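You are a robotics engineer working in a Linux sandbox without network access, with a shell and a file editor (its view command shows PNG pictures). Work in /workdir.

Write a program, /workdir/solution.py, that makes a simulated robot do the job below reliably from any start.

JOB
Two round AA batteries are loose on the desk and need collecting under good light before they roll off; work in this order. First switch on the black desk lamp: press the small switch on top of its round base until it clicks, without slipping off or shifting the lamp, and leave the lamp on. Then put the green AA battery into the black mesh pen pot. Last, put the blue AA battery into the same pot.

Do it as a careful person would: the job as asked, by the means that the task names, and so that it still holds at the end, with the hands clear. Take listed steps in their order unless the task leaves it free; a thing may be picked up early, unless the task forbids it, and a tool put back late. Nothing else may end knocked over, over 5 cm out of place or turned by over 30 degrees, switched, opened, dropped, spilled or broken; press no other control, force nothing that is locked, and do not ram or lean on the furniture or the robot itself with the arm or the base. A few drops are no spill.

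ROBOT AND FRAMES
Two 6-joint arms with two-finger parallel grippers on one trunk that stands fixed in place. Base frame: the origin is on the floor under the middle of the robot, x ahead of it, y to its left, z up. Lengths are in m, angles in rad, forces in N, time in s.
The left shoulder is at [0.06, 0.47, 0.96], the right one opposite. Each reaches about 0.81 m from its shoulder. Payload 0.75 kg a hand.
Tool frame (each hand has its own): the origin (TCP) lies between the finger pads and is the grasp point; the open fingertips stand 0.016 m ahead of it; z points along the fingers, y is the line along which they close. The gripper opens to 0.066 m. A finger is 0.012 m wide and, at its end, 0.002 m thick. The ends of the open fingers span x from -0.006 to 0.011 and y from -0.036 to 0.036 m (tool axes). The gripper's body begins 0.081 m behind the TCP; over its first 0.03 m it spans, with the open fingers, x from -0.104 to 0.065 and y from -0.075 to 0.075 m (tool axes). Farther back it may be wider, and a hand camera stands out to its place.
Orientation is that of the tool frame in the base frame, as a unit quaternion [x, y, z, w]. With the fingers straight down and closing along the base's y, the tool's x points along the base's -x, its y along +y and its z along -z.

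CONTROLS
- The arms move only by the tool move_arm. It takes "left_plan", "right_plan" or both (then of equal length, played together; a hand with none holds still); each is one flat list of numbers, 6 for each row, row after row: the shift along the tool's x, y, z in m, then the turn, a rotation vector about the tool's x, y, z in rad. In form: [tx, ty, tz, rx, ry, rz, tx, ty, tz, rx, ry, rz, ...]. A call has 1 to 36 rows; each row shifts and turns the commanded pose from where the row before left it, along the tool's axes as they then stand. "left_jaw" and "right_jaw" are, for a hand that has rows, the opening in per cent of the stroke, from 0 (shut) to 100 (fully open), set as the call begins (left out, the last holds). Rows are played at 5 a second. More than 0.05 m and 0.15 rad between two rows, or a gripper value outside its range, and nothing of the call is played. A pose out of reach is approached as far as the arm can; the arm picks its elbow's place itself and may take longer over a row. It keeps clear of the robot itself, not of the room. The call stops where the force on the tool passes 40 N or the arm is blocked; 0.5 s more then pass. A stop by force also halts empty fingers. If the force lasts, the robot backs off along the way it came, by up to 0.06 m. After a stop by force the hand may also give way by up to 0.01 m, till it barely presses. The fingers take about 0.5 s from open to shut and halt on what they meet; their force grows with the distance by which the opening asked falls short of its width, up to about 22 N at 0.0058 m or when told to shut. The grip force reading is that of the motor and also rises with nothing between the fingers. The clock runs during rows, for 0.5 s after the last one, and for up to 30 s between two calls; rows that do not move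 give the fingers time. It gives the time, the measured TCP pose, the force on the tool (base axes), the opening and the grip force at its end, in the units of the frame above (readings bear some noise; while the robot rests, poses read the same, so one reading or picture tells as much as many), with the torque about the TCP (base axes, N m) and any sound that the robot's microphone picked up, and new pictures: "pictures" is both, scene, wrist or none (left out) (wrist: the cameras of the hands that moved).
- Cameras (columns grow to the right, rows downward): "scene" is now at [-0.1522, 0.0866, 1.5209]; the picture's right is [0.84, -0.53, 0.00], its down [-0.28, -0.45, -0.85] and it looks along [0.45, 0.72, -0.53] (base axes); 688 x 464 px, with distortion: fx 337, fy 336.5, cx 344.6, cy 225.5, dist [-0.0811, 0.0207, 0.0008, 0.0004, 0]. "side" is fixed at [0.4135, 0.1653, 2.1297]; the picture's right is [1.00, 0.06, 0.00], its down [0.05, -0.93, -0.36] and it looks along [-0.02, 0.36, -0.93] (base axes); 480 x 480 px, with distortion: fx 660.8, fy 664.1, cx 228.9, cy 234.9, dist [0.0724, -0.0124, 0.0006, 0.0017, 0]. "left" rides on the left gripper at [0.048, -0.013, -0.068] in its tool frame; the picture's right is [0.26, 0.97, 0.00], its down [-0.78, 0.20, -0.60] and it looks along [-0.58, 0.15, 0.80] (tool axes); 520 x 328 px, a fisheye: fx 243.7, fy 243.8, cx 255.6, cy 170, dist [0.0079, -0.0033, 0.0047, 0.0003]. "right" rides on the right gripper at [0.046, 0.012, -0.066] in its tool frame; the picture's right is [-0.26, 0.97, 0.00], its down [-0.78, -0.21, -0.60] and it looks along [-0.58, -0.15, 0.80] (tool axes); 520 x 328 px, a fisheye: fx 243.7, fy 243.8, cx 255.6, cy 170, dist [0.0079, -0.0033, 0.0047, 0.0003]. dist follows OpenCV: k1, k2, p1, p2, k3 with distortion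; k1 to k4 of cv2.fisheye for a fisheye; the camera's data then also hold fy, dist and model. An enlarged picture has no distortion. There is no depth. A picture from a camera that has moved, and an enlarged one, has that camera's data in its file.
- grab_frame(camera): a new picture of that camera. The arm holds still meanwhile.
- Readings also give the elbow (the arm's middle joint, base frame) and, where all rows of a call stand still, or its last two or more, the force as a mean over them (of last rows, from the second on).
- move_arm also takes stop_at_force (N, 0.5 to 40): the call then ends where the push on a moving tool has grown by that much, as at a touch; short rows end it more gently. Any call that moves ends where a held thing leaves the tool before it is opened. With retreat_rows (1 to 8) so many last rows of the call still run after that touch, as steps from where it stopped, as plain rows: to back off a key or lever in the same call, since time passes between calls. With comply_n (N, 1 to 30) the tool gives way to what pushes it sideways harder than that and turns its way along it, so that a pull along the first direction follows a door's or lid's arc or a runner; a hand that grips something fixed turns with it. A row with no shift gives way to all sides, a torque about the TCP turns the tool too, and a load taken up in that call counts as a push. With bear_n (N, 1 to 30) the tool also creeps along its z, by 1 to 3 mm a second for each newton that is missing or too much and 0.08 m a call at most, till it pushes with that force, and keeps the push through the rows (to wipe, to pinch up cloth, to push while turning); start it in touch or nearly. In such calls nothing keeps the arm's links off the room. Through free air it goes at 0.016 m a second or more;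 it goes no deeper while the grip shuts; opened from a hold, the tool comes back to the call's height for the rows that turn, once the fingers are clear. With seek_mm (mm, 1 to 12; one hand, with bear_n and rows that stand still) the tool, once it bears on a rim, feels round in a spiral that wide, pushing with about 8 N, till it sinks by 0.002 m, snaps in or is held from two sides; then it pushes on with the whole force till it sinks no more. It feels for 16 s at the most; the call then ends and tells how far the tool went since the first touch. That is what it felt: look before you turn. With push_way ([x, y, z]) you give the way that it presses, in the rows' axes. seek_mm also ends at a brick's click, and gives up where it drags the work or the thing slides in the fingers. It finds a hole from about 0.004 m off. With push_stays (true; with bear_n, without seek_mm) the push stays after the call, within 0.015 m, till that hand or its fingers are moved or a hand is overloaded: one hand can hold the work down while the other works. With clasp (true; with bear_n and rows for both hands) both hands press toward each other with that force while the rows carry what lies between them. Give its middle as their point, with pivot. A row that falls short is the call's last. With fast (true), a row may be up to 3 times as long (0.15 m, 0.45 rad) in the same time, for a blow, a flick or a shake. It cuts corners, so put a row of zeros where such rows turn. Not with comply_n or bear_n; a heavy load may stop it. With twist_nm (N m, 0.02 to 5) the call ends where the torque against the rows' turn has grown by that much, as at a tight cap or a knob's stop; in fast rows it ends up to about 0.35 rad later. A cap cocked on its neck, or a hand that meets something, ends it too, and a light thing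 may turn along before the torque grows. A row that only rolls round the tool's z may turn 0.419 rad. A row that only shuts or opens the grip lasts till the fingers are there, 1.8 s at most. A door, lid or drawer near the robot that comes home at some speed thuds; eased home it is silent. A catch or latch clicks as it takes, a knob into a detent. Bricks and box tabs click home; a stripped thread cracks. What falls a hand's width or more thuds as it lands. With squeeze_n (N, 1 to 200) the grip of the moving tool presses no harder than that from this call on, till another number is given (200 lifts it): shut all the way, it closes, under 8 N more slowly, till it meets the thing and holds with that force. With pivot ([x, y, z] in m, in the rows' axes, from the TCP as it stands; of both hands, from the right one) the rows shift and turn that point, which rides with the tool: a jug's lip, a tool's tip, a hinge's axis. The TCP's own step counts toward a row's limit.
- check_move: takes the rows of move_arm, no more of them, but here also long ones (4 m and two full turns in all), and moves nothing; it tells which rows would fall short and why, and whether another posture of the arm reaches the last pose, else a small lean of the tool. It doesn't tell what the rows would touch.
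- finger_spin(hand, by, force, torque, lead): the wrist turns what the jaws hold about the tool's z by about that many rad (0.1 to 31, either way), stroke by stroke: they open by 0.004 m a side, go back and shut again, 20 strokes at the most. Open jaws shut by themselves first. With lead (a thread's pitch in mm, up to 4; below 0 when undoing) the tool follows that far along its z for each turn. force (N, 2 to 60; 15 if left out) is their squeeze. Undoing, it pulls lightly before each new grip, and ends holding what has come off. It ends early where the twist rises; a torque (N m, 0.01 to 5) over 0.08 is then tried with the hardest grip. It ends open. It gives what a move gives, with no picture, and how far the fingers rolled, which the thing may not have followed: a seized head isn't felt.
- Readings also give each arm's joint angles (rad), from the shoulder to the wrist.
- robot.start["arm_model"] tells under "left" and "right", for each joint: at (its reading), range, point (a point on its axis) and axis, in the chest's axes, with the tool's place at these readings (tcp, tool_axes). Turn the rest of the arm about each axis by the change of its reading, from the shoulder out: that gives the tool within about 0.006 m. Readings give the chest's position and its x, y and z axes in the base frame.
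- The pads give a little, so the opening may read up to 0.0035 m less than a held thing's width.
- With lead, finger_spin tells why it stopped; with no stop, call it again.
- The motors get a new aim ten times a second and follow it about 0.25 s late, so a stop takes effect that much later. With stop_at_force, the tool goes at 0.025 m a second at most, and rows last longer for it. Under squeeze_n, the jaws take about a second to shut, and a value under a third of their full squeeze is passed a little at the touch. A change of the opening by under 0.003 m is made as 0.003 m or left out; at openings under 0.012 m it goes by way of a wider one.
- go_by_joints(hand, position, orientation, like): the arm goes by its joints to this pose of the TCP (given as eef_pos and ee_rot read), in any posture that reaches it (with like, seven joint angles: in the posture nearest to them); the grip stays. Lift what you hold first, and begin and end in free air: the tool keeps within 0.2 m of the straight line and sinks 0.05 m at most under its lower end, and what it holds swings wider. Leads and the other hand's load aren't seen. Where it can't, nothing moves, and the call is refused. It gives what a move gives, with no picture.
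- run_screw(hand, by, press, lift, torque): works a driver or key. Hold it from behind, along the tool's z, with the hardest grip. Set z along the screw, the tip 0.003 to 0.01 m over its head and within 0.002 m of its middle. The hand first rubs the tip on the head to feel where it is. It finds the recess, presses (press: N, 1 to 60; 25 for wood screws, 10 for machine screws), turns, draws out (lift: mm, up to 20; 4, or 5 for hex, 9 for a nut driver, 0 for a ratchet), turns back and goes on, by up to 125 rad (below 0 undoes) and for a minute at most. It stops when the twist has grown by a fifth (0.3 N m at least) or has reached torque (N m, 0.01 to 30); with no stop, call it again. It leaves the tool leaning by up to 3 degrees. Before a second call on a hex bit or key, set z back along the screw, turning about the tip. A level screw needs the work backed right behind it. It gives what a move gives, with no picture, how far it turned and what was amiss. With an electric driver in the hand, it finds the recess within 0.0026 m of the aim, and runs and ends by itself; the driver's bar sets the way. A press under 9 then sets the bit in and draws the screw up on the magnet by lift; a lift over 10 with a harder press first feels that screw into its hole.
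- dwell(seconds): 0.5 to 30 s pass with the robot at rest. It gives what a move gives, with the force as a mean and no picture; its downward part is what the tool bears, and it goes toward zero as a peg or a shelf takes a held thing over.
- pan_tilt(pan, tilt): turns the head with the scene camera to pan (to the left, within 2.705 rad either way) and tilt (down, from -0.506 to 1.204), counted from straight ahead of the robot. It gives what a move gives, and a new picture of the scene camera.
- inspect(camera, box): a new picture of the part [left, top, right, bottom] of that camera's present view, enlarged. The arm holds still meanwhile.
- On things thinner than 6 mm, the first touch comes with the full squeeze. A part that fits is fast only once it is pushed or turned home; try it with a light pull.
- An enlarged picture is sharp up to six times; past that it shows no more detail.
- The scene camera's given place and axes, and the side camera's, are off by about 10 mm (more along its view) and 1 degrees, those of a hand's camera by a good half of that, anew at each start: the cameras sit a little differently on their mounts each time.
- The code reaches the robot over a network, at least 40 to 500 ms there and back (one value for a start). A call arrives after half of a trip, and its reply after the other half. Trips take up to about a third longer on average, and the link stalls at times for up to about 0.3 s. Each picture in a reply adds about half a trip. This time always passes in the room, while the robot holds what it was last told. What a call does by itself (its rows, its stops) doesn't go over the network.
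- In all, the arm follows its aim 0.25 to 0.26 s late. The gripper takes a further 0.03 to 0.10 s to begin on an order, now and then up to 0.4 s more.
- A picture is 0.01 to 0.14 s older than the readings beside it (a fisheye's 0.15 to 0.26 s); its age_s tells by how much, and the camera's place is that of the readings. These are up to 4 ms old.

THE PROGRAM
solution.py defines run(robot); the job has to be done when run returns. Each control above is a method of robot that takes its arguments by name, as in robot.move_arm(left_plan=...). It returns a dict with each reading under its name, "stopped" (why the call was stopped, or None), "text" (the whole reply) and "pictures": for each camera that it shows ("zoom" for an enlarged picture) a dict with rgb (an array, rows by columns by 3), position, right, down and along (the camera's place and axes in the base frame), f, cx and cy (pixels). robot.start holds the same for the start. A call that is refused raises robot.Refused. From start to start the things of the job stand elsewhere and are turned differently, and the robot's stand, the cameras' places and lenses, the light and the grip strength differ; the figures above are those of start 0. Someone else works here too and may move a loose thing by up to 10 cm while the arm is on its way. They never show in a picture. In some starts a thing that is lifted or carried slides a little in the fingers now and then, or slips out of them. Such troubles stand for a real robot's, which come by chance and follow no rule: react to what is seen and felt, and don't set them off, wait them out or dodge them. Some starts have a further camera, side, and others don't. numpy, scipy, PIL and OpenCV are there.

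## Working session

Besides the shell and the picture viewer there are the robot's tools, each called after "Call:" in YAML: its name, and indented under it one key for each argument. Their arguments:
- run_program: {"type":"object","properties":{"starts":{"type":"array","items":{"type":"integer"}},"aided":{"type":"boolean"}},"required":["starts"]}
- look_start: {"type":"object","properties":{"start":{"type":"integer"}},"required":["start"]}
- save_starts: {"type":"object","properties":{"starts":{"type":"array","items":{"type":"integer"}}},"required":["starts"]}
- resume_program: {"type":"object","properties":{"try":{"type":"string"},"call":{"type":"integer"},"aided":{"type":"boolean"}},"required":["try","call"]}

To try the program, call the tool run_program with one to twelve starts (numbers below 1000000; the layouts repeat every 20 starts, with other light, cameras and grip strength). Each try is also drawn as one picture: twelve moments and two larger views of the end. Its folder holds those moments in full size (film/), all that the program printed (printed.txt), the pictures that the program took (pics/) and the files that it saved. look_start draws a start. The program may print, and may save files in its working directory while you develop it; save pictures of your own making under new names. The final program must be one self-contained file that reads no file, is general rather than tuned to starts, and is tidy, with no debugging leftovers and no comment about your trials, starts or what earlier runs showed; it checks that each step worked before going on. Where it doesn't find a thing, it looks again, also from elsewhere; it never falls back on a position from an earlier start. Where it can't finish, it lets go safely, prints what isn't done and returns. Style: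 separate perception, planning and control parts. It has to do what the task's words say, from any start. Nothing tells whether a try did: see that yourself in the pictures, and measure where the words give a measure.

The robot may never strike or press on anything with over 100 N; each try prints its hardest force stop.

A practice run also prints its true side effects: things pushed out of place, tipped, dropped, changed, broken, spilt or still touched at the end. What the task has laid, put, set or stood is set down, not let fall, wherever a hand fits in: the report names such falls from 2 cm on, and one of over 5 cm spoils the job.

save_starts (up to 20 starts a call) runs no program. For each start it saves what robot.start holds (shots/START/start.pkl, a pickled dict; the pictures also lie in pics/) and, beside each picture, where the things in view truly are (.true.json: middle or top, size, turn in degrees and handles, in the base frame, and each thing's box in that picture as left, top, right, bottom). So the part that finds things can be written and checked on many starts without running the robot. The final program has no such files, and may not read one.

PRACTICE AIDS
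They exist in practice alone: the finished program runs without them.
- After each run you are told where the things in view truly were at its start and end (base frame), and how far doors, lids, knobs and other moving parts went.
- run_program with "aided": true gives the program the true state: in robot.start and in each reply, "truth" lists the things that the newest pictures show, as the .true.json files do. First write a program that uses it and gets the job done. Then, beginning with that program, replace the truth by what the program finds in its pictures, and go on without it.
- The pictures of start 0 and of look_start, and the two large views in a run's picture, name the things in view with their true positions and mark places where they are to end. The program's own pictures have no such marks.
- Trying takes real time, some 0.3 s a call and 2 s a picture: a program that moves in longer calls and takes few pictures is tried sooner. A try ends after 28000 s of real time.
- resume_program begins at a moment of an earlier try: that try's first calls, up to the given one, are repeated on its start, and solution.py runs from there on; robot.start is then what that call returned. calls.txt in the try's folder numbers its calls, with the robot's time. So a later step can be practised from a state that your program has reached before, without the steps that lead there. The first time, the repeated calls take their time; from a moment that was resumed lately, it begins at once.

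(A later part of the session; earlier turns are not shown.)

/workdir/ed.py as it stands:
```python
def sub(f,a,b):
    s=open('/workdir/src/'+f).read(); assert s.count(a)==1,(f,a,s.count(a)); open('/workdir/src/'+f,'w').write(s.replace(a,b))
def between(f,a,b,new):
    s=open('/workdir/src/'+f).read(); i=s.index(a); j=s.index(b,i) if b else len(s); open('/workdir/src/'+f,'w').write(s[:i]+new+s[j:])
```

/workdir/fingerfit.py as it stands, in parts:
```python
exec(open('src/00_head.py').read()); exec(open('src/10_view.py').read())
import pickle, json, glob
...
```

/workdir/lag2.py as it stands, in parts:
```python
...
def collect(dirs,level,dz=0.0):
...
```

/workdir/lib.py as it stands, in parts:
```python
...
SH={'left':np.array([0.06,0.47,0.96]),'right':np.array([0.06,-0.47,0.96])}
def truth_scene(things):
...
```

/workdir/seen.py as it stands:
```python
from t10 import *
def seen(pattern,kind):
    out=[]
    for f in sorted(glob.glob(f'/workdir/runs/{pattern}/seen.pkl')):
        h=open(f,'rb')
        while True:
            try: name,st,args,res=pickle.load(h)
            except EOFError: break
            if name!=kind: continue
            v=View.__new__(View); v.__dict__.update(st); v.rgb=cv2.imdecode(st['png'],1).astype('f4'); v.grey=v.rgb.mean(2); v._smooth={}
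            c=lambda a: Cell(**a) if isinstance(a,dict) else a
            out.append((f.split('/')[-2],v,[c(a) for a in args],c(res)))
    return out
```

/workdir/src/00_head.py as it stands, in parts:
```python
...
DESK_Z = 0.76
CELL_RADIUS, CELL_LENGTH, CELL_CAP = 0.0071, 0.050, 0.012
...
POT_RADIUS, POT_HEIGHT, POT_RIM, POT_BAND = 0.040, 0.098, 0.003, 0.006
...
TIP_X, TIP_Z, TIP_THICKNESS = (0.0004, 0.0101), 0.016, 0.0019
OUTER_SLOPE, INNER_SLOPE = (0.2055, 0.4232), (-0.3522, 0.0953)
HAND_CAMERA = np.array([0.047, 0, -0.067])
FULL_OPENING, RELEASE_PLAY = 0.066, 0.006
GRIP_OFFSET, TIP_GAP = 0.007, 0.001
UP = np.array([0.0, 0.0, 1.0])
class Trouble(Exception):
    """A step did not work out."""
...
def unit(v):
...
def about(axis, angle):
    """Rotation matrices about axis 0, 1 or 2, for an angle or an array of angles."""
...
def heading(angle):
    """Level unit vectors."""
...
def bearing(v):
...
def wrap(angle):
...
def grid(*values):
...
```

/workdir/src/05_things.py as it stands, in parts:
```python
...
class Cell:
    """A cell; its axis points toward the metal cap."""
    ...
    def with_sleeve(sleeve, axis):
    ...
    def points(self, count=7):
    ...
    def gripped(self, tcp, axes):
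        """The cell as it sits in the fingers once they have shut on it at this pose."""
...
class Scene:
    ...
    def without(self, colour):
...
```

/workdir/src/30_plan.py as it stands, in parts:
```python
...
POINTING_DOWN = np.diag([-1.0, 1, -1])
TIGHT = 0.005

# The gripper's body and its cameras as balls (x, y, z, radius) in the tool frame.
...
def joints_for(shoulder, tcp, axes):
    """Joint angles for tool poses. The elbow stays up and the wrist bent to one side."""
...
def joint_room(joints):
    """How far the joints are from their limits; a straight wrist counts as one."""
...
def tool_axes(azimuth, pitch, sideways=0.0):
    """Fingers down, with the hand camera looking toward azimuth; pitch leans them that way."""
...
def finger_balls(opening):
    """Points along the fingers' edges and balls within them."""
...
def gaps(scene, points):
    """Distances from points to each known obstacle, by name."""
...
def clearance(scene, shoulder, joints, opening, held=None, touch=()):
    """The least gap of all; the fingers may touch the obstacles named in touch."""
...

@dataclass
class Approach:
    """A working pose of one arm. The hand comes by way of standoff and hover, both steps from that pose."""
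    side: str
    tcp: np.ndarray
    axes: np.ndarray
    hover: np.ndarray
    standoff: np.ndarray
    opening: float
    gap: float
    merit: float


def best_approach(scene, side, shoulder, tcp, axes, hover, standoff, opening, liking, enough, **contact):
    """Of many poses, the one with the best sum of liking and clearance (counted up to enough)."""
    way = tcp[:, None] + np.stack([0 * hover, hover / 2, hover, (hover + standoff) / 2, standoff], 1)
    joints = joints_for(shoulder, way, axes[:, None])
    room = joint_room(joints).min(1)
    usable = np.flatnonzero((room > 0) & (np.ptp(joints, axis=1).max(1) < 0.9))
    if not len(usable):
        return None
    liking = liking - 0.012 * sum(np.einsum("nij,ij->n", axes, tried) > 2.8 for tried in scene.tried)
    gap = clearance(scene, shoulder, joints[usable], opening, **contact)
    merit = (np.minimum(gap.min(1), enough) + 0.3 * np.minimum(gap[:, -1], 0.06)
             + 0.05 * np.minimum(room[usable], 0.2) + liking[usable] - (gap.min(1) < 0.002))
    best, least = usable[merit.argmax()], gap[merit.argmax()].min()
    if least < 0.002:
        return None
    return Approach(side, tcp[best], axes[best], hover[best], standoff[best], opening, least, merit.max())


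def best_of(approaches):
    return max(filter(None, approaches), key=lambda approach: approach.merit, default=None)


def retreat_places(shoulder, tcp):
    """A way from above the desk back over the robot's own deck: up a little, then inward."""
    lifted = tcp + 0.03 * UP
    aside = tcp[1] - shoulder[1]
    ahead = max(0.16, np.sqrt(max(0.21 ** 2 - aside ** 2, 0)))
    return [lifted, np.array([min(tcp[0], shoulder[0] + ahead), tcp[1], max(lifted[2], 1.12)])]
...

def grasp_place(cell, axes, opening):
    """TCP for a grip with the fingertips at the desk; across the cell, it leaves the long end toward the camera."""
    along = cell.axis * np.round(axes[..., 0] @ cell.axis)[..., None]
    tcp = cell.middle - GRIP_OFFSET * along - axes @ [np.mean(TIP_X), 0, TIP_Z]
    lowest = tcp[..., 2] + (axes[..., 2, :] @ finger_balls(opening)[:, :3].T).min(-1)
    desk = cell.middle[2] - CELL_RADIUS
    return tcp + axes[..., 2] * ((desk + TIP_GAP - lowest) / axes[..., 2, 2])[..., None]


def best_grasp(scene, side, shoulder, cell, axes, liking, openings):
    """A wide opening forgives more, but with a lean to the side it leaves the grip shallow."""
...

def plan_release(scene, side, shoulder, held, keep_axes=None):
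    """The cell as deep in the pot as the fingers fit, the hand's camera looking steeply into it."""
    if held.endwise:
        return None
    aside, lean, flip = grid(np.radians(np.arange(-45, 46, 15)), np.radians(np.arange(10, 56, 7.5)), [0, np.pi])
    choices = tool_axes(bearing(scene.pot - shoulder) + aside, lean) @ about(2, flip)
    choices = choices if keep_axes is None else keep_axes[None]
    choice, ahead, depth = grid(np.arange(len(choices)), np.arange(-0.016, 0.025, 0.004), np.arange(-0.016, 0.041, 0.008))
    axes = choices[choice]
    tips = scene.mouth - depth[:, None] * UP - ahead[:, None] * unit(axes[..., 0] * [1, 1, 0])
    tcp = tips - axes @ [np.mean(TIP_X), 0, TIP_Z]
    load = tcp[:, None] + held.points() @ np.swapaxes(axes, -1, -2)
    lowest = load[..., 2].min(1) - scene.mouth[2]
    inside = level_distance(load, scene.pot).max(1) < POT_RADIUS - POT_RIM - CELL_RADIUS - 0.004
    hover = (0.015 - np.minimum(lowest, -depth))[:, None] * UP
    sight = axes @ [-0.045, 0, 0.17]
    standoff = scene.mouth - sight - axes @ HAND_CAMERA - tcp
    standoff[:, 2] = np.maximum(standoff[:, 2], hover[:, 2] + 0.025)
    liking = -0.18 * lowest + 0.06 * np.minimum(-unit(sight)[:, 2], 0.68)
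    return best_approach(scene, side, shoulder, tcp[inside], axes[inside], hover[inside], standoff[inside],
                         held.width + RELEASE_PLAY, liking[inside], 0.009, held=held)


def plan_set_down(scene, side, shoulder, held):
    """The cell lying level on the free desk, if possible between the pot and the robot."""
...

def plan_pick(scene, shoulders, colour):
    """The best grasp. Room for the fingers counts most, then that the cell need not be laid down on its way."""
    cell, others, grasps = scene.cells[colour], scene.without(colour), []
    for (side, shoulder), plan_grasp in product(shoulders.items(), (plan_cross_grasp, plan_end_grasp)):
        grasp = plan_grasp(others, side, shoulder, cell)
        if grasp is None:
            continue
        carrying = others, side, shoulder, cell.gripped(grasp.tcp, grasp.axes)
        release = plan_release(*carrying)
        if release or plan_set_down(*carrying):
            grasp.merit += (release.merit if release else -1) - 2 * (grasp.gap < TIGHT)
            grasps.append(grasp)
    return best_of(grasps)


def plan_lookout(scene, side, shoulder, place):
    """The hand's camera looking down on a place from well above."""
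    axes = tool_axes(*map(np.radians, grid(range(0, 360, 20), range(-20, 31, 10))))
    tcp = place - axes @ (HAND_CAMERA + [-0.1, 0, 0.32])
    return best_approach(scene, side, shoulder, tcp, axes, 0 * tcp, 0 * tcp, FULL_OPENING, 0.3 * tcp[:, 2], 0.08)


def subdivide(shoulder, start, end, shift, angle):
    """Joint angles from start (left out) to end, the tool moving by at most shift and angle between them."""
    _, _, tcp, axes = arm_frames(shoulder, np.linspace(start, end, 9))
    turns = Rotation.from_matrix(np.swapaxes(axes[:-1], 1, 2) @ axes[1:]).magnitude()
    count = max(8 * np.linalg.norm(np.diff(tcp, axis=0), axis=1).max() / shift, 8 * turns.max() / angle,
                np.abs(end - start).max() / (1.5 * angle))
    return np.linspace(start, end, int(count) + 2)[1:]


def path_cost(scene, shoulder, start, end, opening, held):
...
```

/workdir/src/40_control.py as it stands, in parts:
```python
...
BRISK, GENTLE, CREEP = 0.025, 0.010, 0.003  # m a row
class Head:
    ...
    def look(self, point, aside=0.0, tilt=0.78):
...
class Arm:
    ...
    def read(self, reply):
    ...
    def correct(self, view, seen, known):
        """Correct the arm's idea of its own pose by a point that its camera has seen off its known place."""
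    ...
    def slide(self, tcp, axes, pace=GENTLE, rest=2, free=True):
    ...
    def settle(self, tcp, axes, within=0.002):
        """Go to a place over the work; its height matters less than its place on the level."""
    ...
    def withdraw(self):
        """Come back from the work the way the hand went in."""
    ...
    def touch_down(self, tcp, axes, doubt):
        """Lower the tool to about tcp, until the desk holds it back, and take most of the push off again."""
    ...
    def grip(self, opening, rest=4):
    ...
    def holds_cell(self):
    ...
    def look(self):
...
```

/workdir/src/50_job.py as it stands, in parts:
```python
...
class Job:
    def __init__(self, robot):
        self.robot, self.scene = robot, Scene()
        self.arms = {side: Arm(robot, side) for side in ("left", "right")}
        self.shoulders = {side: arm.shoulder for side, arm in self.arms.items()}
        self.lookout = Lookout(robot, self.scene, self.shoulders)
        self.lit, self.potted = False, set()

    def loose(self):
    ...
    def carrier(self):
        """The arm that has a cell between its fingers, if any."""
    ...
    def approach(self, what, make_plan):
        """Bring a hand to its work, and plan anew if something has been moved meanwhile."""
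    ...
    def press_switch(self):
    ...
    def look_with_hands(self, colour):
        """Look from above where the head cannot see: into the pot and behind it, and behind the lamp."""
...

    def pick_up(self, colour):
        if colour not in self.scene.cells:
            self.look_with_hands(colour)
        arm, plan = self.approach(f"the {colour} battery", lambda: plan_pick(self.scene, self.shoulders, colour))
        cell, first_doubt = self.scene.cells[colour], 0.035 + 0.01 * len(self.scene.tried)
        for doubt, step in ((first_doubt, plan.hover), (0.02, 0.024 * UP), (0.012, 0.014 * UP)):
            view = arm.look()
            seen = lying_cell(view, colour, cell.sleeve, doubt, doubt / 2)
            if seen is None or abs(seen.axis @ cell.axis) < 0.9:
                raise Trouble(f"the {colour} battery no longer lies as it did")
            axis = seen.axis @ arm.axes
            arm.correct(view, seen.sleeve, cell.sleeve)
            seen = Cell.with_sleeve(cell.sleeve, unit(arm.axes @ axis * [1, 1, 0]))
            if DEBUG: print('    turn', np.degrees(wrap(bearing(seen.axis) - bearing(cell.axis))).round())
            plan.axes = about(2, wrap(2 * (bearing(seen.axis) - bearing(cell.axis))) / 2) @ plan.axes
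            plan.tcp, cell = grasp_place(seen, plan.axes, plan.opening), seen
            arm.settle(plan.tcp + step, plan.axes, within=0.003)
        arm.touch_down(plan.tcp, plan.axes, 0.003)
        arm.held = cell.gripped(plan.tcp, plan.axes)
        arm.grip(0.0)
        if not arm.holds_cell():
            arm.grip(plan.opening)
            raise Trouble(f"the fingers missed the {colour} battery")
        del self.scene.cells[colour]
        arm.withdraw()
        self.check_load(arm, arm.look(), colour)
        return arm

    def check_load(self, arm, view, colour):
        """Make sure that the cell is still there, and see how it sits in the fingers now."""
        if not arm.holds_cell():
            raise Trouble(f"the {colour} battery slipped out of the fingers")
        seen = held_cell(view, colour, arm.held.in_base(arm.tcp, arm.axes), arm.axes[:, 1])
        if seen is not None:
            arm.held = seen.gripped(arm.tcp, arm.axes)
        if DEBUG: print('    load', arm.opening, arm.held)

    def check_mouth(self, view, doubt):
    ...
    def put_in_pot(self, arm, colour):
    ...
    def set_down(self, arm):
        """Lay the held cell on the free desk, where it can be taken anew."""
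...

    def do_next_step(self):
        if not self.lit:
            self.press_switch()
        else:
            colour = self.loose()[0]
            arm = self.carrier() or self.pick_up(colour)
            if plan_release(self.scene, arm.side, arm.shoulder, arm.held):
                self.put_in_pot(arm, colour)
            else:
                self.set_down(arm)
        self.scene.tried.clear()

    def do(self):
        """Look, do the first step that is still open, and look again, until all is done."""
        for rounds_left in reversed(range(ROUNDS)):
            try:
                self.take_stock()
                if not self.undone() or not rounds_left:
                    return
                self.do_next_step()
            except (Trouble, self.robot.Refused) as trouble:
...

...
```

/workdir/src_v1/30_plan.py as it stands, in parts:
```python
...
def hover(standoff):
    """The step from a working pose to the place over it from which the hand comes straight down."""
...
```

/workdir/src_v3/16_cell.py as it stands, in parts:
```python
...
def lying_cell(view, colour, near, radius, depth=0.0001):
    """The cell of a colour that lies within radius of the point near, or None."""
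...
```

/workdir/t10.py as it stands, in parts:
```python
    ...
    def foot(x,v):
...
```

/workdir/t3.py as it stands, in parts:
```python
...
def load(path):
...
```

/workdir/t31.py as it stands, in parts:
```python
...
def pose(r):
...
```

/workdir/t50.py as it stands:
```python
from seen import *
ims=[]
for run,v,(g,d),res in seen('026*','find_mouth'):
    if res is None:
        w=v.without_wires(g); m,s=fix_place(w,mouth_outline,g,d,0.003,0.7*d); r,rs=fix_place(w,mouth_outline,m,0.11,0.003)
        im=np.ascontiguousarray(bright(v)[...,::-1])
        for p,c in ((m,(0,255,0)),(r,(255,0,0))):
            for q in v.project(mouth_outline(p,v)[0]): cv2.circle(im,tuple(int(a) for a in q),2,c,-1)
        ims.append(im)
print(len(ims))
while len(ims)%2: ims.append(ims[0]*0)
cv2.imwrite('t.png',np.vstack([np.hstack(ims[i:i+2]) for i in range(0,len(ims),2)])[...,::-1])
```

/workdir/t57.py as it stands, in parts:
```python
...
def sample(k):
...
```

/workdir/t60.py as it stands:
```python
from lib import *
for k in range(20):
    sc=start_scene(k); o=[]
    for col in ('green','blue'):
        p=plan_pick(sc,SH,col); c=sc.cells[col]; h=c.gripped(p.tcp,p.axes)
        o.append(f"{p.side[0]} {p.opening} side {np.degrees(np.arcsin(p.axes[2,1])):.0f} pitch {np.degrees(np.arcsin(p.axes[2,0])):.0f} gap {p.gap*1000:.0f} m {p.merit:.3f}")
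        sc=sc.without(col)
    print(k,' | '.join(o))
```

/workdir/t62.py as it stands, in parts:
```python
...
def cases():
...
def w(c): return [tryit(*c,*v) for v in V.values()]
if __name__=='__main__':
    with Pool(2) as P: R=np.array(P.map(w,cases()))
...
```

```bash
cd /workdir && cp -r src src_v4 && python3 - <<'E'
from ed import *
s=open('src/30_plan.py').read()
i,j=s.index('@dataclass\nclass Approach'),s.index('def best_of')
s=s[:i]+'''@dataclass
class Approach:
    """A working pose of one arm. The hand comes by way of standoff and hover and may go on by stroke,
    all of them steps from that pose."""
    side: str
    tcp: np.ndarray
    axes: np.ndarray
    hover: np.ndarray
    standoff: np.ndarray
    stroke: np.ndarray
    opening: float
    merit: float

    def follow(self, before, after):
        """Shift and turn along with a cell that is seen to lie otherwise than thought."""
        turned = about(2, wrap(2 * (bearing(after.axis) - bearing(before.axis))) / 2)
        self.tcp = after.middle + turned @ (self.tcp - before.middle)
        self.axes, self.stroke = turned @ self.axes, turned @ self.stroke


def best_approach(scene, side, shoulder, tcp, axes, hover, standoff, opening, liking, enough,
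                  least=0.002, stroke=np.zeros(3), **contact):
    """Of many poses with at least some clearance, the best in liking plus clearance (counted up to enough)."""
    steps = [0 * hover + share * stroke for share in ([1, 0.5, 0] if stroke.any() else [0])]
    way = tcp[:, None] + np.stack(steps + [hover / 2, hover, (hover + standoff) / 2, standoff], 1)
    joints = joints_for(shoulder, way, axes[:, None])
    room = joint_room(joints).min(1)
    usable = np.flatnonzero((room > 0) & (np.ptp(joints, axis=1).max(1) < 0.9))
    if not len(usable):
        return None
    liking = liking - 0.012 * sum(np.einsum("nij,ij->n", axes, tried) > 2.8 for tried in scene.tried)
    gap = clearance(scene, shoulder, joints[usable], opening, **contact)
    merit = (np.minimum(gap.min(1), enough) + 0.3 * np.minimum(gap[:, -1], 0.06)
             + 0.05 * np.minimum(room[usable], 0.2) + liking[usable] - (gap.min(1) < least))
    best = usable[merit.argmax()]
    if gap[merit.argmax()].min() < least:
        return None
    return Approach(side, tcp[best], axes[best], hover[best], standoff[best], stroke, opening, merit.max())


'''+s[j:]
i,j=s.index('def grasp_place'),s.index('def plan_release')
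s=s[:i]+'''def desk_approach(scene, side, shoulder, tips, axes, opening, liking, **options):
    """Of many poses with the fingers pointing at tips and just touching the desk, the best."""
    tcp = tips - axes @ FINGERTIPS
    lowest = tcp[:, 2] + (axes[:, 2] @ finger_balls(opening)[:, :3].T).min(1)
    rising = axes[..., 2] / axes[:, 2:, 2]
    standoff = 0.125 * rising + 0.02 * axes[..., 0]
    return best_approach(scene, side, shoulder, tcp + (DESK_Z + TIP_GAP - lowest)[:, None] * rising, axes,
                         0.4 * standoff * UP, standoff, opening, liking, 0.025, touch=("desk",), **options)


def plan_cross_grasp(scene, side, shoulder, cell):
    """A grip across the cell. Off its middle and leaning toward its long end, that end will hang low in the pot.

    A wide opening forgives more, but with a lean to the side it leaves the grip shallow.
    """
    end, pitch, sideways, offset = grid([0, np.pi], np.radians(range(-36, 43, 6)), np.radians(range(-20, 21, 5)),
                                        [-0.016, GRIP_OFFSET, 0.016])
    axes = tool_axes(bearing(cell.axis) + end, pitch, sideways)
    tips = cell.middle + offset[:, None] * heading(bearing(cell.axis) + end)
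    liking = -0.006 * np.abs(pitch + np.radians(18)) - 0.01 * (offset != GRIP_OFFSET)
    return best_of(desk_approach(scene, side, shoulder, tips, axes, opening,
                                 liking + 0.45 * opening - 150 * (opening * sideways) ** 2, least=TIGHT)
                   for opening in (0.042, 0.033, 0.026))


def plan_end_grasp(scene, side, shoulder, cell):
    """A grip by the two ends, for a cell that lies too close along something."""
    flank, pitch = map(np.radians, grid([-90, 90], range(-42, 43, 6)))
    axes = tool_axes(bearing(cell.axis) + flank, pitch)
    return best_of(desk_approach(scene, side, shoulder, cell.middle, axes, opening,
                                 0.45 * opening - 0.02 * np.abs(pitch), least=TIGHT)
                   for opening in (FULL_OPENING, 0.059))


def plan_push(scene, side, shoulder, cell, way):
    """Shut fingers behind the cell, where the hand's camera sees it, to push it a little this way."""
    azimuth, lean, roll = map(np.radians, grid(range(0, 360, 10), range(10, 51, 10), range(0, 360, 30)))
    axes = tool_axes(azimuth, lean) @ about(2, roll)
    axes = axes[axes[..., 0] @ way > -0.3]
    behind = CELL_RADIUS + (CELL_LENGTH / 2 - CELL_RADIUS) * abs(way @ cell.axis) + PUSH_RUN_UP
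    return desk_approach(scene, side, shoulder, cell.middle - behind * way, axes, 0.0, -0.02 * axes[:, 2, 2],
                         stroke=(PUSH_RUN_UP + PUSH) * way)


'''+s[j:]
i,j=s.index('def plan_pick'),s.index('def plan_lookout')
s=s[:i]+'''def plan_pick(scene, shoulders, colour):
    """The best grasp; if possible one with which the cell need not be laid down on its way to the pot."""
    cell, others, grasps = scene.cells[colour], scene.without(colour), []
    for (side, shoulder), plan_grasp in product(shoulders.items(), (plan_cross_grasp, plan_end_grasp)):
        grasp = plan_grasp(others, side, shoulder, cell)
        if grasp is None:
            continue
        carrying = others, side, shoulder, cell.gripped(grasp.tcp, grasp.axes)
        release = plan_release(*carrying)
        if release or plan_set_down(*carrying):
            grasp.merit += release.merit if release else -1
            grasps.append(grasp)
    return best_of(grasps)


def plan_nudge(scene, shoulders, colour):
    """The best push, along or across, for a cell that cannot be gripped where it lies."""
    cell, others, pushes = scene.cells[colour], scene.without(colour), []
    for way in heading(bearing(cell.axis) + np.pi / 2 * np.arange(4)):
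        pushed = Cell(cell.middle + PUSH * way, cell.axis)
        if min(gap.min() for gap in gaps(others, pushed.points()).values()) < CELL_RADIUS - 0.001:
            continue
        push = best_of(plan_push(others, side, shoulder, cell, way) for side, shoulder in shoulders.items())
        if push is not None:
            helps = any(plan_cross_grasp(others, side, shoulder, pushed) for side, shoulder in shoulders.items())
            push.merit += helps - 0.05 * way @ unit(cell.middle)
            pushes.append(push)
    return best_of(pushes)


'''+s[j:]
s=s.replace("TIGHT = 0.005\n","TIGHT = 0.004  # the least room for a grasp\nPUSH, PUSH_RUN_UP = 0.035, 0.011\n")
s=s.replace("tips - axes @ [np.mean(TIP_X), 0, TIP_Z]","tips - axes @ FINGERTIPS")
open('src/30_plan.py','w').write(s)
sub('00_head.py',"HAND_CAMERA = np.array([0.047, 0, -0.067])","FINGERTIPS, HAND_CAMERA = np.array([np.mean(TIP_X), 0, TIP_Z]), np.array([0.047, 0, -0.067])")
s=open('src/50_job.py').read()
i,j=s.index('    def pick_up'),s.index('    def check_load')
s=s[:i]+'''    def reach_for(self, colour):
        """Bring fingertips down to the desk at a cell, steered by the hand's camera."""
        if colour not in self.scene.cells:
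            self.look_with_hands(colour)
        task = self.scene, self.shoulders, colour
        arm, plan = self.approach(f"the {colour} battery", lambda: plan_pick(*task) or plan_nudge(*task))
        cell, first_doubt = self.scene.cells[colour], 0.035 + 0.01 * len(self.scene.tried)
        for doubt, step in ((first_doubt, plan.hover), (0.02, 0.024 * UP), (0.012, 0.014 * UP)):
            view = arm.look()
            seen = lying_cell(view, colour, cell.sleeve, doubt, doubt / 2)
            if seen is None or abs(seen.axis @ cell.axis) < 0.9:
                raise Trouble(f"the {colour} battery no longer lies as it did")
            axis = seen.axis @ arm.axes
            arm.correct(view, seen.sleeve, cell.sleeve)
            seen = Cell.with_sleeve(cell.sleeve, unit(arm.axes @ axis * [1, 1, 0]))
            if DEBUG: print('    turn', np.degrees(wrap(bearing(seen.axis) - bearing(cell.axis))).round())
            plan.follow(cell, seen)
            cell = seen
            arm.settle(plan.tcp + step, plan.axes, within=0.003)
        arm.touch_down(plan.tcp, plan.axes, 0.003)
        return arm, plan, cell

    def pick_up(self, colour):
        arm, plan, cell = self.reach_for(colour)
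        if plan.stroke.any():
            arm.slide(plan.tcp + plan.stroke + 0.002 * UP, plan.axes, CREEP, free=False)
            raise Trouble(f"the {colour} battery first had to be pushed out of a tight spot")
        arm.held = cell.gripped(plan.tcp, plan.axes)
        arm.grip(0.0)
        if not arm.holds_cell():
            arm.grip(plan.opening)
            raise Trouble(f"the fingers missed the {colour} battery")
        del self.scene.cells[colour]
        arm.withdraw()
        self.check_load(arm, arm.look(), colour)
        return arm

'''+s[j:]
open('src/50_job.py','w').write(s)
E
sed -i 's/ gap {p.gap\*1000:.0f}/ off {h.middle[0]*1000:.0f}/' t60.py; python3 t60.py | cut -c1-130
cat > t66.py <<'E'
from t62 import *
import t57
def cases2():
    R=pickle.load(open('t57.pkl','rb')); out=[]
    for r in R:
        if r[4] is None or r[4][1]<-0.5:
            sc,col,wh,gap=t57.sample(r[0]); out.append((sc.without(col),sc.cells[col]))
    return out
def w(c):
    o,c=c; s=''; t=time.process_time()
    for k in range(3):
        sc=replace(o,cells={**o.cells,'x':c}); p=plan_pick(sc,SH,'x')
        if p: return s+('E' if p.opening>.05 else 'R' if p.merit<-.5 else 'C')
        p=plan_nudge(sc,SH,'x')
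        if p is None: return s+'!'
        s+='n' if abs(unit(p.stroke)@c.axis)>.5 else 's'; c=Cell(c.middle+PUSH*unit(p.stroke),c.axis)
    return s+'!'
if __name__=='__main__':
    with Pool(2) as P: print(*P.map(w,cases())); print(*P.map(w,cases2()))
E
time OMP_NUM_THREADS=1 python3 t66.py
```

```text
0 l 0.042 side 0 pitch 18 off 12 m 0.156 | l 0.042 side 0 pitch 18 off 12 m 0.156
1 l 0.042 side 0 pitch 18 off 12 m 0.156 | l 0.042 side -5 pitch 24 off 12 m 0.152
2 l 0.042 side 0 pitch 12 off 12 m 0.155 | l 0.042 side 0 pitch 18 off 12 m 0.156
3 l 0.042 side -5 pitch 24 off 12 m 0.137 | l 0.042 side 0 pitch 24 off 12 m 0.153
4 l 0.042 side 0 pitch 18 off 12 m 0.152 | l 0.042 side -5 pitch 24 off 12 m 0.149
5 l 0.042 side 0 pitch 18 off 12 m 0.154 | l 0.042 side 0 pitch 18 off 12 m 0.154
6 l 0.042 side 0 pitch 0 off 12 m 0.152 | l 0.042 side -5 pitch 12 off 12 m 0.151
7 l 0.042 side 0 pitch 18 off 12 m 0.156 | l 0.042 side 0 pitch 6 off 12 m 0.154
8 l 0.042 side -5 pitch 18 off 12 m 0.153 | l 0.042 side 0 pitch 0 off 12 m 0.152
9 l 0.042 side 0 pitch 6 off 12 m 0.147 | l 0.042 side 0 pitch 6 off 12 m 0.153
10 l 0.042 side 0 pitch -24 off 12 m 0.149 | l 0.042 side 0 pitch 6 off 12 m 0.154
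11 l 0.042 side -10 pitch 6 off 12 m 0.142 | l 0.042 side 0 pitch 18 off 12 m 0.155
12 l 0.042 side 0 pitch -18 off 12 m 0.149 | r 0.042 side -5 pitch 12 off 12 m 0.131
13 l 0.042 side 0 pitch 18 off 12 m 0.153 | l 0.042 side -5 pitch -12 off 12 m 0.147
14 l 0.042 side 0 pitch 0 off 12 m 0.152 | l 0.042 side 0 pitch 18 off 12 m 0.155
15 l 0.042 side 0 pitch 18 off 12 m 0.154 | l 0.042 side 5 pitch 24 off 12 m 0.150
16 l 0.042 side 0 pitch 18 off 12 m 0.156 | l 0.042 side -5 pitch 6 off 12 m 0.146
17 l 0.042 side 0 pitch 12 off 12 m 0.154 | l 0.026 side 15 pitch 0 off 12 m 0.135
18 l 0.042 side 0 pitch 18 off 12 m 0.156 | l 0.042 side 0 pitch 12 off 12 m 0.155
19 l 0.042 side 5 pitch 12 off 12 m 0.152 | l 0.042 side 0 pitch 24 off 12 m 0.156
C nn! C E C C ! C ! C C C nnC C C C C C C C C C C C C nn!
E C C C E C C C C C C C C C C C C C C C C E C E C C C E C C C C C C C n! nC C C C C C C C C C C E C C C C C C C C C C C E C C E C C E C C C
real	1m12.808s
user	2m0.396s
sys	0m7.084s
```

```bash
cd /workdir && cat > t67.py <<'E'
from t62 import *
C=cases()
for idx in (25,1,6,8):
  o,c=C[idx]; print(idx,c.middle[:2],'pot',o.pot[:2],'foot',o.lamp.foot[:2])
  for way in heading(bearing(c.axis) + np.pi / 2 * np.arange(4)):
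    pushed=Cell(c.middle+PUSH*way,c.axis)
    P={s:plan_push(o,s,SH[s],c,way) for s in SH}
    print('  ',way[:2].round(2),round(1000*(min(g.min() for n,g in gaps(o,pushed.points()).items() if n!='desk')-CELL_RADIUS)),{s:p and round(p.merit,3) for s,p in P.items()},[bool(plan_cross_grasp(o,s,SH[s],pushed)) for s in SH])
E
python3 t67.py
```

```text
25 [0.4596 0.0272] pot [0.4569 0.0807] foot [ 0.4184 -0.0984]
   [-0.97  0.25] 4 {'left': None, 'right': None} [True, True]
   [-0.25 -0.97] 5 {'left': None, 'right': None} [False, False]
   [ 0.97 -0.25] 12 {'left': None, 'right': np.float64(0.048)} [False, False]
   [0.25 0.97] -6 {'left': None, 'right': None} [False, False]
1 [0.4533 0.0137] pot [0.46  0.082] foot [ 0.42  -0.097]
   [ 0.97 -0.26] 25 {'left': np.float64(0.054), 'right': np.float64(0.052)} [False, False]
   [0.26 0.97] -8 {'left': None, 'right': None} [False, False]
   [-0.97  0.26] 21 {'left': None, 'right': None} [True, True]
   [-0.26 -0.97] -12 {'left': None, 'right': None} [False, False]
6 [ 0.4836 -0.0029] pot [0.52  0.084] foot [ 0.42  -0.097]
   [ 0.26 -0.97] -5 {'left': np.float64(0.053), 'right': None} [False, False]
   [0.97 0.26] 11 {'left': None, 'right': None} [False, False]
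   [-0.26  0.97] 13 {'left': None, 'right': None} [False, False]
   [-0.97 -0.26] -19 {'left': None, 'right': None} [True, False]
8 [ 0.4486 -0.0041] pot [0.46  0.082] foot [ 0.42  -0.097]
   [ 0.97 -0.26] 7 {'left': None, 'right': None} [False, False]
   [0.26 0.97] 4 {'left': None, 'right': None} [False, False]
   [-0.97  0.26] 6 {'left': None, 'right': None} [True, True]
   [-0.26 -0.97] -25 {'left': None, 'right': None} [False, False]
```

```bash
cd /workdir && cat > t67.py <<'E'
from t66 import *
C=cases(); C2=cases2()
for o,c in [C[i] for i in (25,1,6,8,12)]+C2[34:36]:
  away=bearing(o.pot-c.middle)
  for d in (0.025,0.035):
    r=[]
    for a in np.radians([-60,-30,0,30,60]):
        sc=replace(o,pot=o.pot+d*heading(away+a),cells={**o.cells,'x':c}); p=plan_pick(sc,SH,'x'); r.append(p and (p.side[0],p.opening,round(float(p.merit),2)))
    print(np.degrees(away).round(),d,r)
E
python3 t67.py
```

```text
93.0 0.025 [('l', 0.026, 0.13), ('l', 0.026, 0.13), ('l', 0.026, 0.12), ('l', 0.026, 0.11), None]
93.0 0.035 [('l', 0.026, 0.14), ('l', 0.042, 0.13), ('l', 0.042, 0.13), ('l', 0.033, 0.11), None]
84.0 0.025 [('l', 0.026, 0.13), ('l', 0.026, 0.13), ('l', 0.033, 0.12), None, None]
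84.0 0.035 [('l', 0.026, 0.13), ('l', 0.026, 0.13), ('l', 0.026, 0.12), None, None]
67.0 0.025 [('l', 0.026, 0.1), ('l', 0.042, 0.1), ('l', 0.042, 0.11), ('l', 0.042, 0.11), None]
67.0 0.035 [('l', 0.026, 0.11), ('l', 0.026, 0.11), ('l', 0.026, 0.11), ('l', 0.033, 0.11), ('l', 0.026, 0.09)]
82.0 0.025 [None, None, None, None, None]
82.0 0.035 [None, None, None, None, None]
73.0 0.025 [('l', 0.026, 0.11), ('l', 0.026, 0.11), ('l', 0.026, 0.11), None, None]
73.0 0.035 [('l', 0.026, 0.11), ('l', 0.026, 0.11), ('l', 0.026, 0.11), ('l', 0.026, 0.11), None]
-1.0 0.025 [('l', 0.026, 0.13), ('l', 0.026, 0.13), ('l', 0.026, 0.13), ('l', 0.026, 0.13), ('l', 0.026, 0.13)]
-1.0 0.035 [('l', 0.033, 0.14), ('l', 0.033, 0.14), ('l', 0.026, 0.14), ('l', 0.026, 0.14), ('l', 0.026, 0.14)]
84.0 0.025 [('l', 0.026, 0.12), ('l', 0.033, 0.11), ('l', 0.033, 0.08), None, None]
84.0 0.035 [('l', 0.026, 0.12), ('l', 0.026, 0.12), ('l', 0.026, 0.1), None, None]
```

```bash
cd /workdir && python3 - <<'E'
from ed import *
sub('30_plan.py','''    """A working pose of one arm. The hand comes by way of standoff and hover and may go on by stroke,
    all of them steps from that pose."""''','''    """A working pose of one arm. The hand comes by way of standoff and hover, both steps from that pose."""''')
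sub('30_plan.py',"    stroke: np.ndarray\n","")
sub('30_plan.py',"""        self.tcp = after.middle + turned @ (self.tcp - before.middle)
        self.axes, self.stroke = turned @ self.axes, turned @ self.stroke
""","""        self.tcp, self.axes = after.middle + turned @ (self.tcp - before.middle), turned @ self.axes
""")
sub('30_plan.py',""" enough,
                  least=0.002, stroke=np.zeros(3), **contact):""",""" enough, least=0.002, **contact):""")
sub('30_plan.py',"""    steps = [0 * hover + share * stroke for share in ([1, 0.5, 0] if stroke.any() else [0])]
    way = tcp[:, None] + np.stack(steps + [hover / 2,""","""    way = tcp[:, None] + np.stack([0 * hover, hover / 2,""")
sub('30_plan.py',"standoff[best], stroke, opening","standoff[best], opening")
s=open('src/30_plan.py').read()
i,j=s.index('def plan_push'),s.index('def plan_release'); s=s[:i]+s[j:]
i,j=s.index('def plan_nudge'),s.index('def plan_lookout')
s=s[:i]+'''def plan_pot_shift(scene, shoulders, colour):
    """A small step of the pot that makes room for gripping a cell beside it, or None."""
    away = bearing(scene.pot - scene.cells[colour].middle)
    for step in POT_SHIFT * heading(away + np.radians([0, -30, 30, -60, 60])):
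        shifted_scene = replace(scene, pot=scene.pot + step)
        free = min(gap for name, gap in gaps(shifted_scene, shifted_scene.pot).items() if name not in ("desk", "pot"))
        if free > POT_RADIUS and plan_pick(shifted_scene, shoulders, colour):
            return step
    return None


def plan_pinch(scene, shoulders):
    """The fingers astride the pot's wall."""
    place, flank, pitch = map(np.radians, grid(range(0, 360, 15), [-90, 90], range(-30, 31, 10)))
    axes = tool_axes(place + flank, pitch)
    tcp = scene.mouth - 0.018 * UP + (POT_RADIUS - POT_RIM / 2) * heading(place) - axes @ FINGERTIPS
    standoff = scene.mouth - axes @ (MOUTH_IN_SIGHT + HAND_CAMERA) - tcp
    hover = np.broadcast_to(0.035 * UP, tcp.shape)
    return best_of(best_approach(scene, side, shoulder, tcp, axes, hover, standoff, 0.03, -0.02 * np.abs(pitch), 0.05,
                                 touch=("pot",)) for side, shoulder in shoulders.items())


'''+s[j:]
s=s.replace("TIGHT = 0.004  # the least room for a grasp\nPUSH, PUSH_RUN_UP = 0.035, 0.011\n","MOUTH_IN_SIGHT = np.array([-0.045, 0, 0.17])  # from the hand's camera at its first look, in tool axes\nPOT_SHIFT = 0.028\n")
s=s.replace("sight = axes @ [-0.045, 0, 0.17]","sight = axes @ MOUTH_IN_SIGHT")
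s=s.replace('''def desk_approach(scene, side, shoulder, tips, axes, opening, liking, **options):
    """Of many poses with the fingers pointing at tips and just touching the desk, the best."""''','''def best_grasp(scene, side, shoulder, tips, axes, opening, liking):
    """Of many poses with the fingers pointing at tips and just touching the desk, the best."""''').replace('liking, 0.025, touch=("desk",), **options)','liking + 0.45 * opening, 0.025, 0.004, touch=("desk",))')
s=s.replace('''    return best_of(desk_approach(scene, side, shoulder, tips, axes, opening,
                                 liking + 0.45 * opening - 150 * (opening * sideways) ** 2, least=TIGHT)
''','''    return best_of(best_grasp(scene, side, shoulder, tips, axes, opening, liking - 150 * (opening * sideways) ** 2)
''').replace('''    return best_of(desk_approach(scene, side, shoulder, cell.middle, axes, opening,
                                 0.45 * opening - 0.02 * np.abs(pitch), least=TIGHT)
''','''    return best_of(best_grasp(scene, side, shoulder, cell.middle, axes, opening, -0.02 * np.abs(pitch))
''')
open('src/30_plan.py','w').write(s)
s=open('src/50_job.py').read()
s=s.replace('''    def reach_for(self, colour):
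        """Bring fingertips down to the desk at a cell, steered by the hand's camera."""
        if colour not in self.scene.cells:
            self.look_with_hands(colour)
        task = self.scene, self.shoulders, colour
        arm, plan = self.approach(f"the {colour} battery", lambda: plan_pick(*task) or plan_nudge(*task))
''','''    def make_room(self, colour):
        """Slide the pot a little away from a cell that lies too close to it for any grasp; only once."""
        step = None if self.pot_shifted else plan_pot_shift(self.scene, self.shoulders, colour)
        if step is None:
            raise Trouble(f"no hand can get at the {colour} battery")
        arm, plan = self.approach("the pen pot", lambda: plan_pinch(self.scene, self.shoulders))
        for doubt, share in ((0.03 + 0.01 * len(self.scene.tried), 1), (0.018, 0)):
            view = arm.look()
            arm.correct(view, self.check_mouth(view, doubt), self.scene.mouth)
            arm.settle(plan.tcp + share * plan.hover, plan.axes, within=0.004)
        self.pot_shifted = True
        arm.grip(0.0)
        arm.slide(plan.tcp + step, plan.axes, CREEP, free=False)
        arm.grip(plan.opening)
        self.scene.pot = self.scene.pot + step

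    def pick_up(self, colour):
        arm, plan = self.approach(f"the {colour} battery", lambda: plan_pick(self.scene, self.shoulders, colour))
''')
s=s.replace('''        return arm, plan, cell

    def pick_up(self, colour):
        arm, plan, cell = self.reach_for(colour)
        if plan.stroke.any():
            arm.slide(plan.tcp + plan.stroke + 0.002 * UP, plan.axes, CREEP, free=False)
            raise Trouble(f"the {colour} battery first had to be pushed out of a tight spot")
''','')
s=s.replace("self.lit, self.potted = False, set()","self.lit, self.potted, self.pot_shifted = False, set(), False")
i,j=s.index('    def do_next_step'),s.index('    def do(self)')
s=s[:i]+'''    def collect(self, colour):
        """Put a cell into the pot or, where that cannot be done at one go, take the first step toward it."""
        arm = self.carrier()
        if arm is None:
            if colour not in self.scene.cells:
                self.look_with_hands(colour)
            if plan_pick(self.scene, self.shoulders, colour) is None:
                self.make_room(colour)
                return
            arm = self.pick_up(colour)
        if plan_release(self.scene, arm.side, arm.shoulder, arm.held) is None:
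            self.set_down(arm)
        else:
            self.put_in_pot(arm, colour)

    def do_next_step(self):
        if self.lit:
            self.collect(self.loose()[0])
        else:
            self.press_switch()
        self.scene.tried.clear()

'''+s[j:]
open('src/50_job.py','w').write(s)
E
cat > t67.py <<'E'
from t66 import *
C=cases(); C2=cases2()
for o,c in [C[i] for i in (25,1,6,8,12)]+C2[34:36]:
    sc=replace(o,cells={**o.cells,'x':c}); st=plan_pot_shift(sc,SH,'x'); p=plan_pinch(sc,SH)
    print(st,p.side,round(p.merit,3),((p.tcp-sc.pot)*1000).round(),(p.standoff*1000).round(),np.degrees(np.arccos(-p.axes[2,2])).round())
E
python3 t67.py; cat > exp7.py <<'E'


_collect = Job.collect


def _forced(self, colour):
    if not self.pot_shifted and self.carrier() is None and colour == ("green", "blue")[int(self.scene.pot[0] > 0.5)]:
        print("Trouble: (forced shift)", self.robot.count, self.scene.pot)
        return self.make_room(colour)
    _collect(self, colour)


Job.collect = _forced
E
python3 build.py -d
```

```text
[-0.0014  0.028   0.    ] left 0.075 [35. 17. 97.] [-42.  -3. 103.] 10.0
[0.0027 0.0279 0.    ] left 0.075 [35. 17. 97.] [-42.  -3. 103.] 10.0
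[0.0108 0.0258 0.    ] left 0.071 [-40.   0.  93.] [ 30.  36. 101.] 20.0
None left 0.075 [35. 17. 97.] [-42.  -3. 103.] 10.0
[0.0083 0.0268 0.    ] left 0.075 [35. 17. 97.] [-42.  -3. 103.] 10.0
[ 0.028  -0.0003  0.    ] left 0.071 [-40.   0.  93.] [ 30.  36. 101.] 20.0
[0.0027 0.0279 0.    ] left 0.075 [35. 17. 97.] [-42.  -3. 103.] 10.0
1618 lines
```

Call:
run_program:
  starts: [30,16]
  aided: true

```text
start 30: the program ran to its end; ended at 381 s after 170 calls; force stops 0; side effects: none; picture: runs/028_start30/film.png
truly, at the start (base frame, m): desk lamp switch middle [0.467, -0.127, 0.782], slid to -0.0 (shut 0.0, open 0.002); rechargeable cell middle [0.367, 0.037, 0.767], turned -15.0 degrees; pen pot middle [0.46, 0.082, 0.809], turned 85.0 degrees; rechargeable cell middle [0.328, 0.123, 0.767], turned -140.0 degrees; desk lamp middle [0.42, -0.199, 0.988], turned 0.0 degrees; notebook middle [0.56, 0.29, 0.766], turned -2.0 degrees; water bowl middle [0.66, 0.103, 0.786], turned -90.0 degrees
truly, at the end (base frame, m): desk lamp switch middle [0.467, -0.127, 0.782], slid to -0.0 (shut 0.0, open 0.002); rechargeable cell middle [0.472, 0.093, 0.771], turned -60.0 degrees; pen pot middle [0.46, 0.082, 0.809], turned 85.0 degrees; rechargeable cell middle [0.452, 0.066, 0.771], turned 158.0 degrees
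truly, parts that move: desk lamp switch slides from 0 (shut) to 2 (open) mm: -0 at the start, -0 to -0 on the way, -0 at the end; right key slides from 0 (shut) to 4 (open) mm: -0 at the start, -0 to -0 on the way, -0 at the end; down key slides from 0 (shut) to 4 (open) mm: -0 at the start, -0 to -0 on the way, -0 at the end; end key slides from 0 (shut) to 4 (open) mm: -0 at the start, -0 to -0 on the way, -0 at the end; left key slides from 0 (shut) to 4 (open) mm: -0 at the start, -0 to -0 on the way, -0 at the end; high g piano key turns from 0 (shut) to 4 (open) degrees: -0 at the start, -0 to -0 on the way, -0 at the end; high a piano key turns from 0 (shut) to 4 (open) degrees: -0 at the start, -0 to -0 on the way, -0 at the end; high f piano key turns from 0 (shut) to 4 (open) degrees: -0 at the start, -0 to -0 on the way, -0 at the end
Trouble: the pen pot no longer stands where it did
Trouble: the pen pot no longer stands where it did
Done.

start 16: the program ran to its end; ended at 335 s after 169 calls; force stops 0; side effects: none; picture: runs/028_start16/film.png
truly, at the start (base frame, m): desk lamp switch middle [0.467, -0.077, 0.782], slid to -0.0 (shut 0.0, open 0.002); rechargeable cell middle [0.313, 0.153, 0.767], turned 68.0 degrees; pen pot middle [0.454, 0.115, 0.809], turned -90.0 degrees; rechargeable cell middle [0.282, -0.062, 0.767], turned -97.0 degrees; desk lamp middle [0.42, -0.149, 0.988], turned 0.0 degrees; notebook middle [0.56, 0.34, 0.766], turned -2.0 degrees; water bowl middle [0.66, 0.153, 0.786], turned -90.0 degrees; sponge middle [0.55, 0.49, 0.776]
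truly, at the end (base frame, m): desk lamp switch middle [0.467, -0.077, 0.782], slid to -0.0 (shut 0.0, open 0.002); rechargeable cell middle [0.467, 0.12, 0.771], turned 110.0 degrees; pen pot middle [0.454, 0.114, 0.809], turned -90.0 degrees; rechargeable cell middle [0.455, 0.107, 0.771], turned -71.0 degrees
truly, parts that move: desk lamp switch slides from 0 (shut) to 2 (open) mm: -0 at the start, -0 to -0 on the way, -0 at the end; right key slides from 0 (shut) to 4 (open) mm: -0 at the start, -0 to -0 on the way, -0 at the end; fn key slides from 0 (shut) to 4 (open) mm: -0 at the start, -0 to -0 on the way, -0 at the end; menu key slides from 0 (shut) to 4 (open) mm: -0 at the start, -0 to -0 on the way, -0 at the end; right control key slides from 0 (shut) to 4 (open) mm: -0 at the start, -0 to -0 on the way, -0 at the end; left key slides from 0 (shut) to 4 (open) mm: -0 at the start, -0 to -0 on the way, -0 at the end; down key slides from 0 (shut) to 4 (open) mm: -0 at the start, -0 to -0 on the way, -0 at the end; space key slides from 0 (shut) to 4 (open) mm: -0 at the start, -0 to -0 on the way, -0 at the end
Trouble: the green battery no longer lies as it did
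Done.
```

```bash
cd /workdir && grep -E "^    rim|Trouble|    gap" runs/028_start30/debug.txt | sed 's/  */ /g' | cut -c1-150; sed -i "s/seen('026\*'/seen(sys.argv[1]+'*'/; s/m,0.11,/m,0.05,/; 1i import sys" t50.py; python3 t50.py 028; python3 t56.py 028
```

```text
 rim [-6.6 -0.6 -1.1] 0.39 rival [-0. 0. -0.] 0.39
Trouble: the pen pot no longer stands where it did
 rim [-2.3 2.9 -5.9] 0.35 rival [0. 0. 0.] 0.35
Trouble: the pen pot no longer stands where it did
 rim [-9.4 4.1 -2.2] 0.43 rival [0. 0. 0.] 0.43
 rim [1.8 1.3 5.1] 0.45 rival [-0. -0. 0.] 0.45
 rim [ 2.9 -4. 0.4] 0.55 rival [-0. -0. -0.] 0.55
 rim [-0.6 -1.4 -1.9] 0.49 rival [-0. 0. -0.] 0.5
 gap {'pot': array([0.009, 0.043])} lean 10.0 low [0.062 0.076]
 rim [ 0.5 7.9 -5.6] 0.6 rival [-0. -0. -0.] 0.6
 rim [ 1. -1. 0.4] 0.48 rival [ 1. -4. -0.] 0.46
 rim [-0.1 1.7 -1.1] 0.47 rival [-0. 0. 0.] 0.47
 rim [-0.3 -1.4 1.5] 0.56 rival [-0. 0. 0.] 0.56
 gap {'pot': array([0.008, 0.038])} lean 17.0 low [0.074 0.055]
2
028_start16 green [-76.  60.] turn 37.0 foot 206 pot 179 deck 36
```

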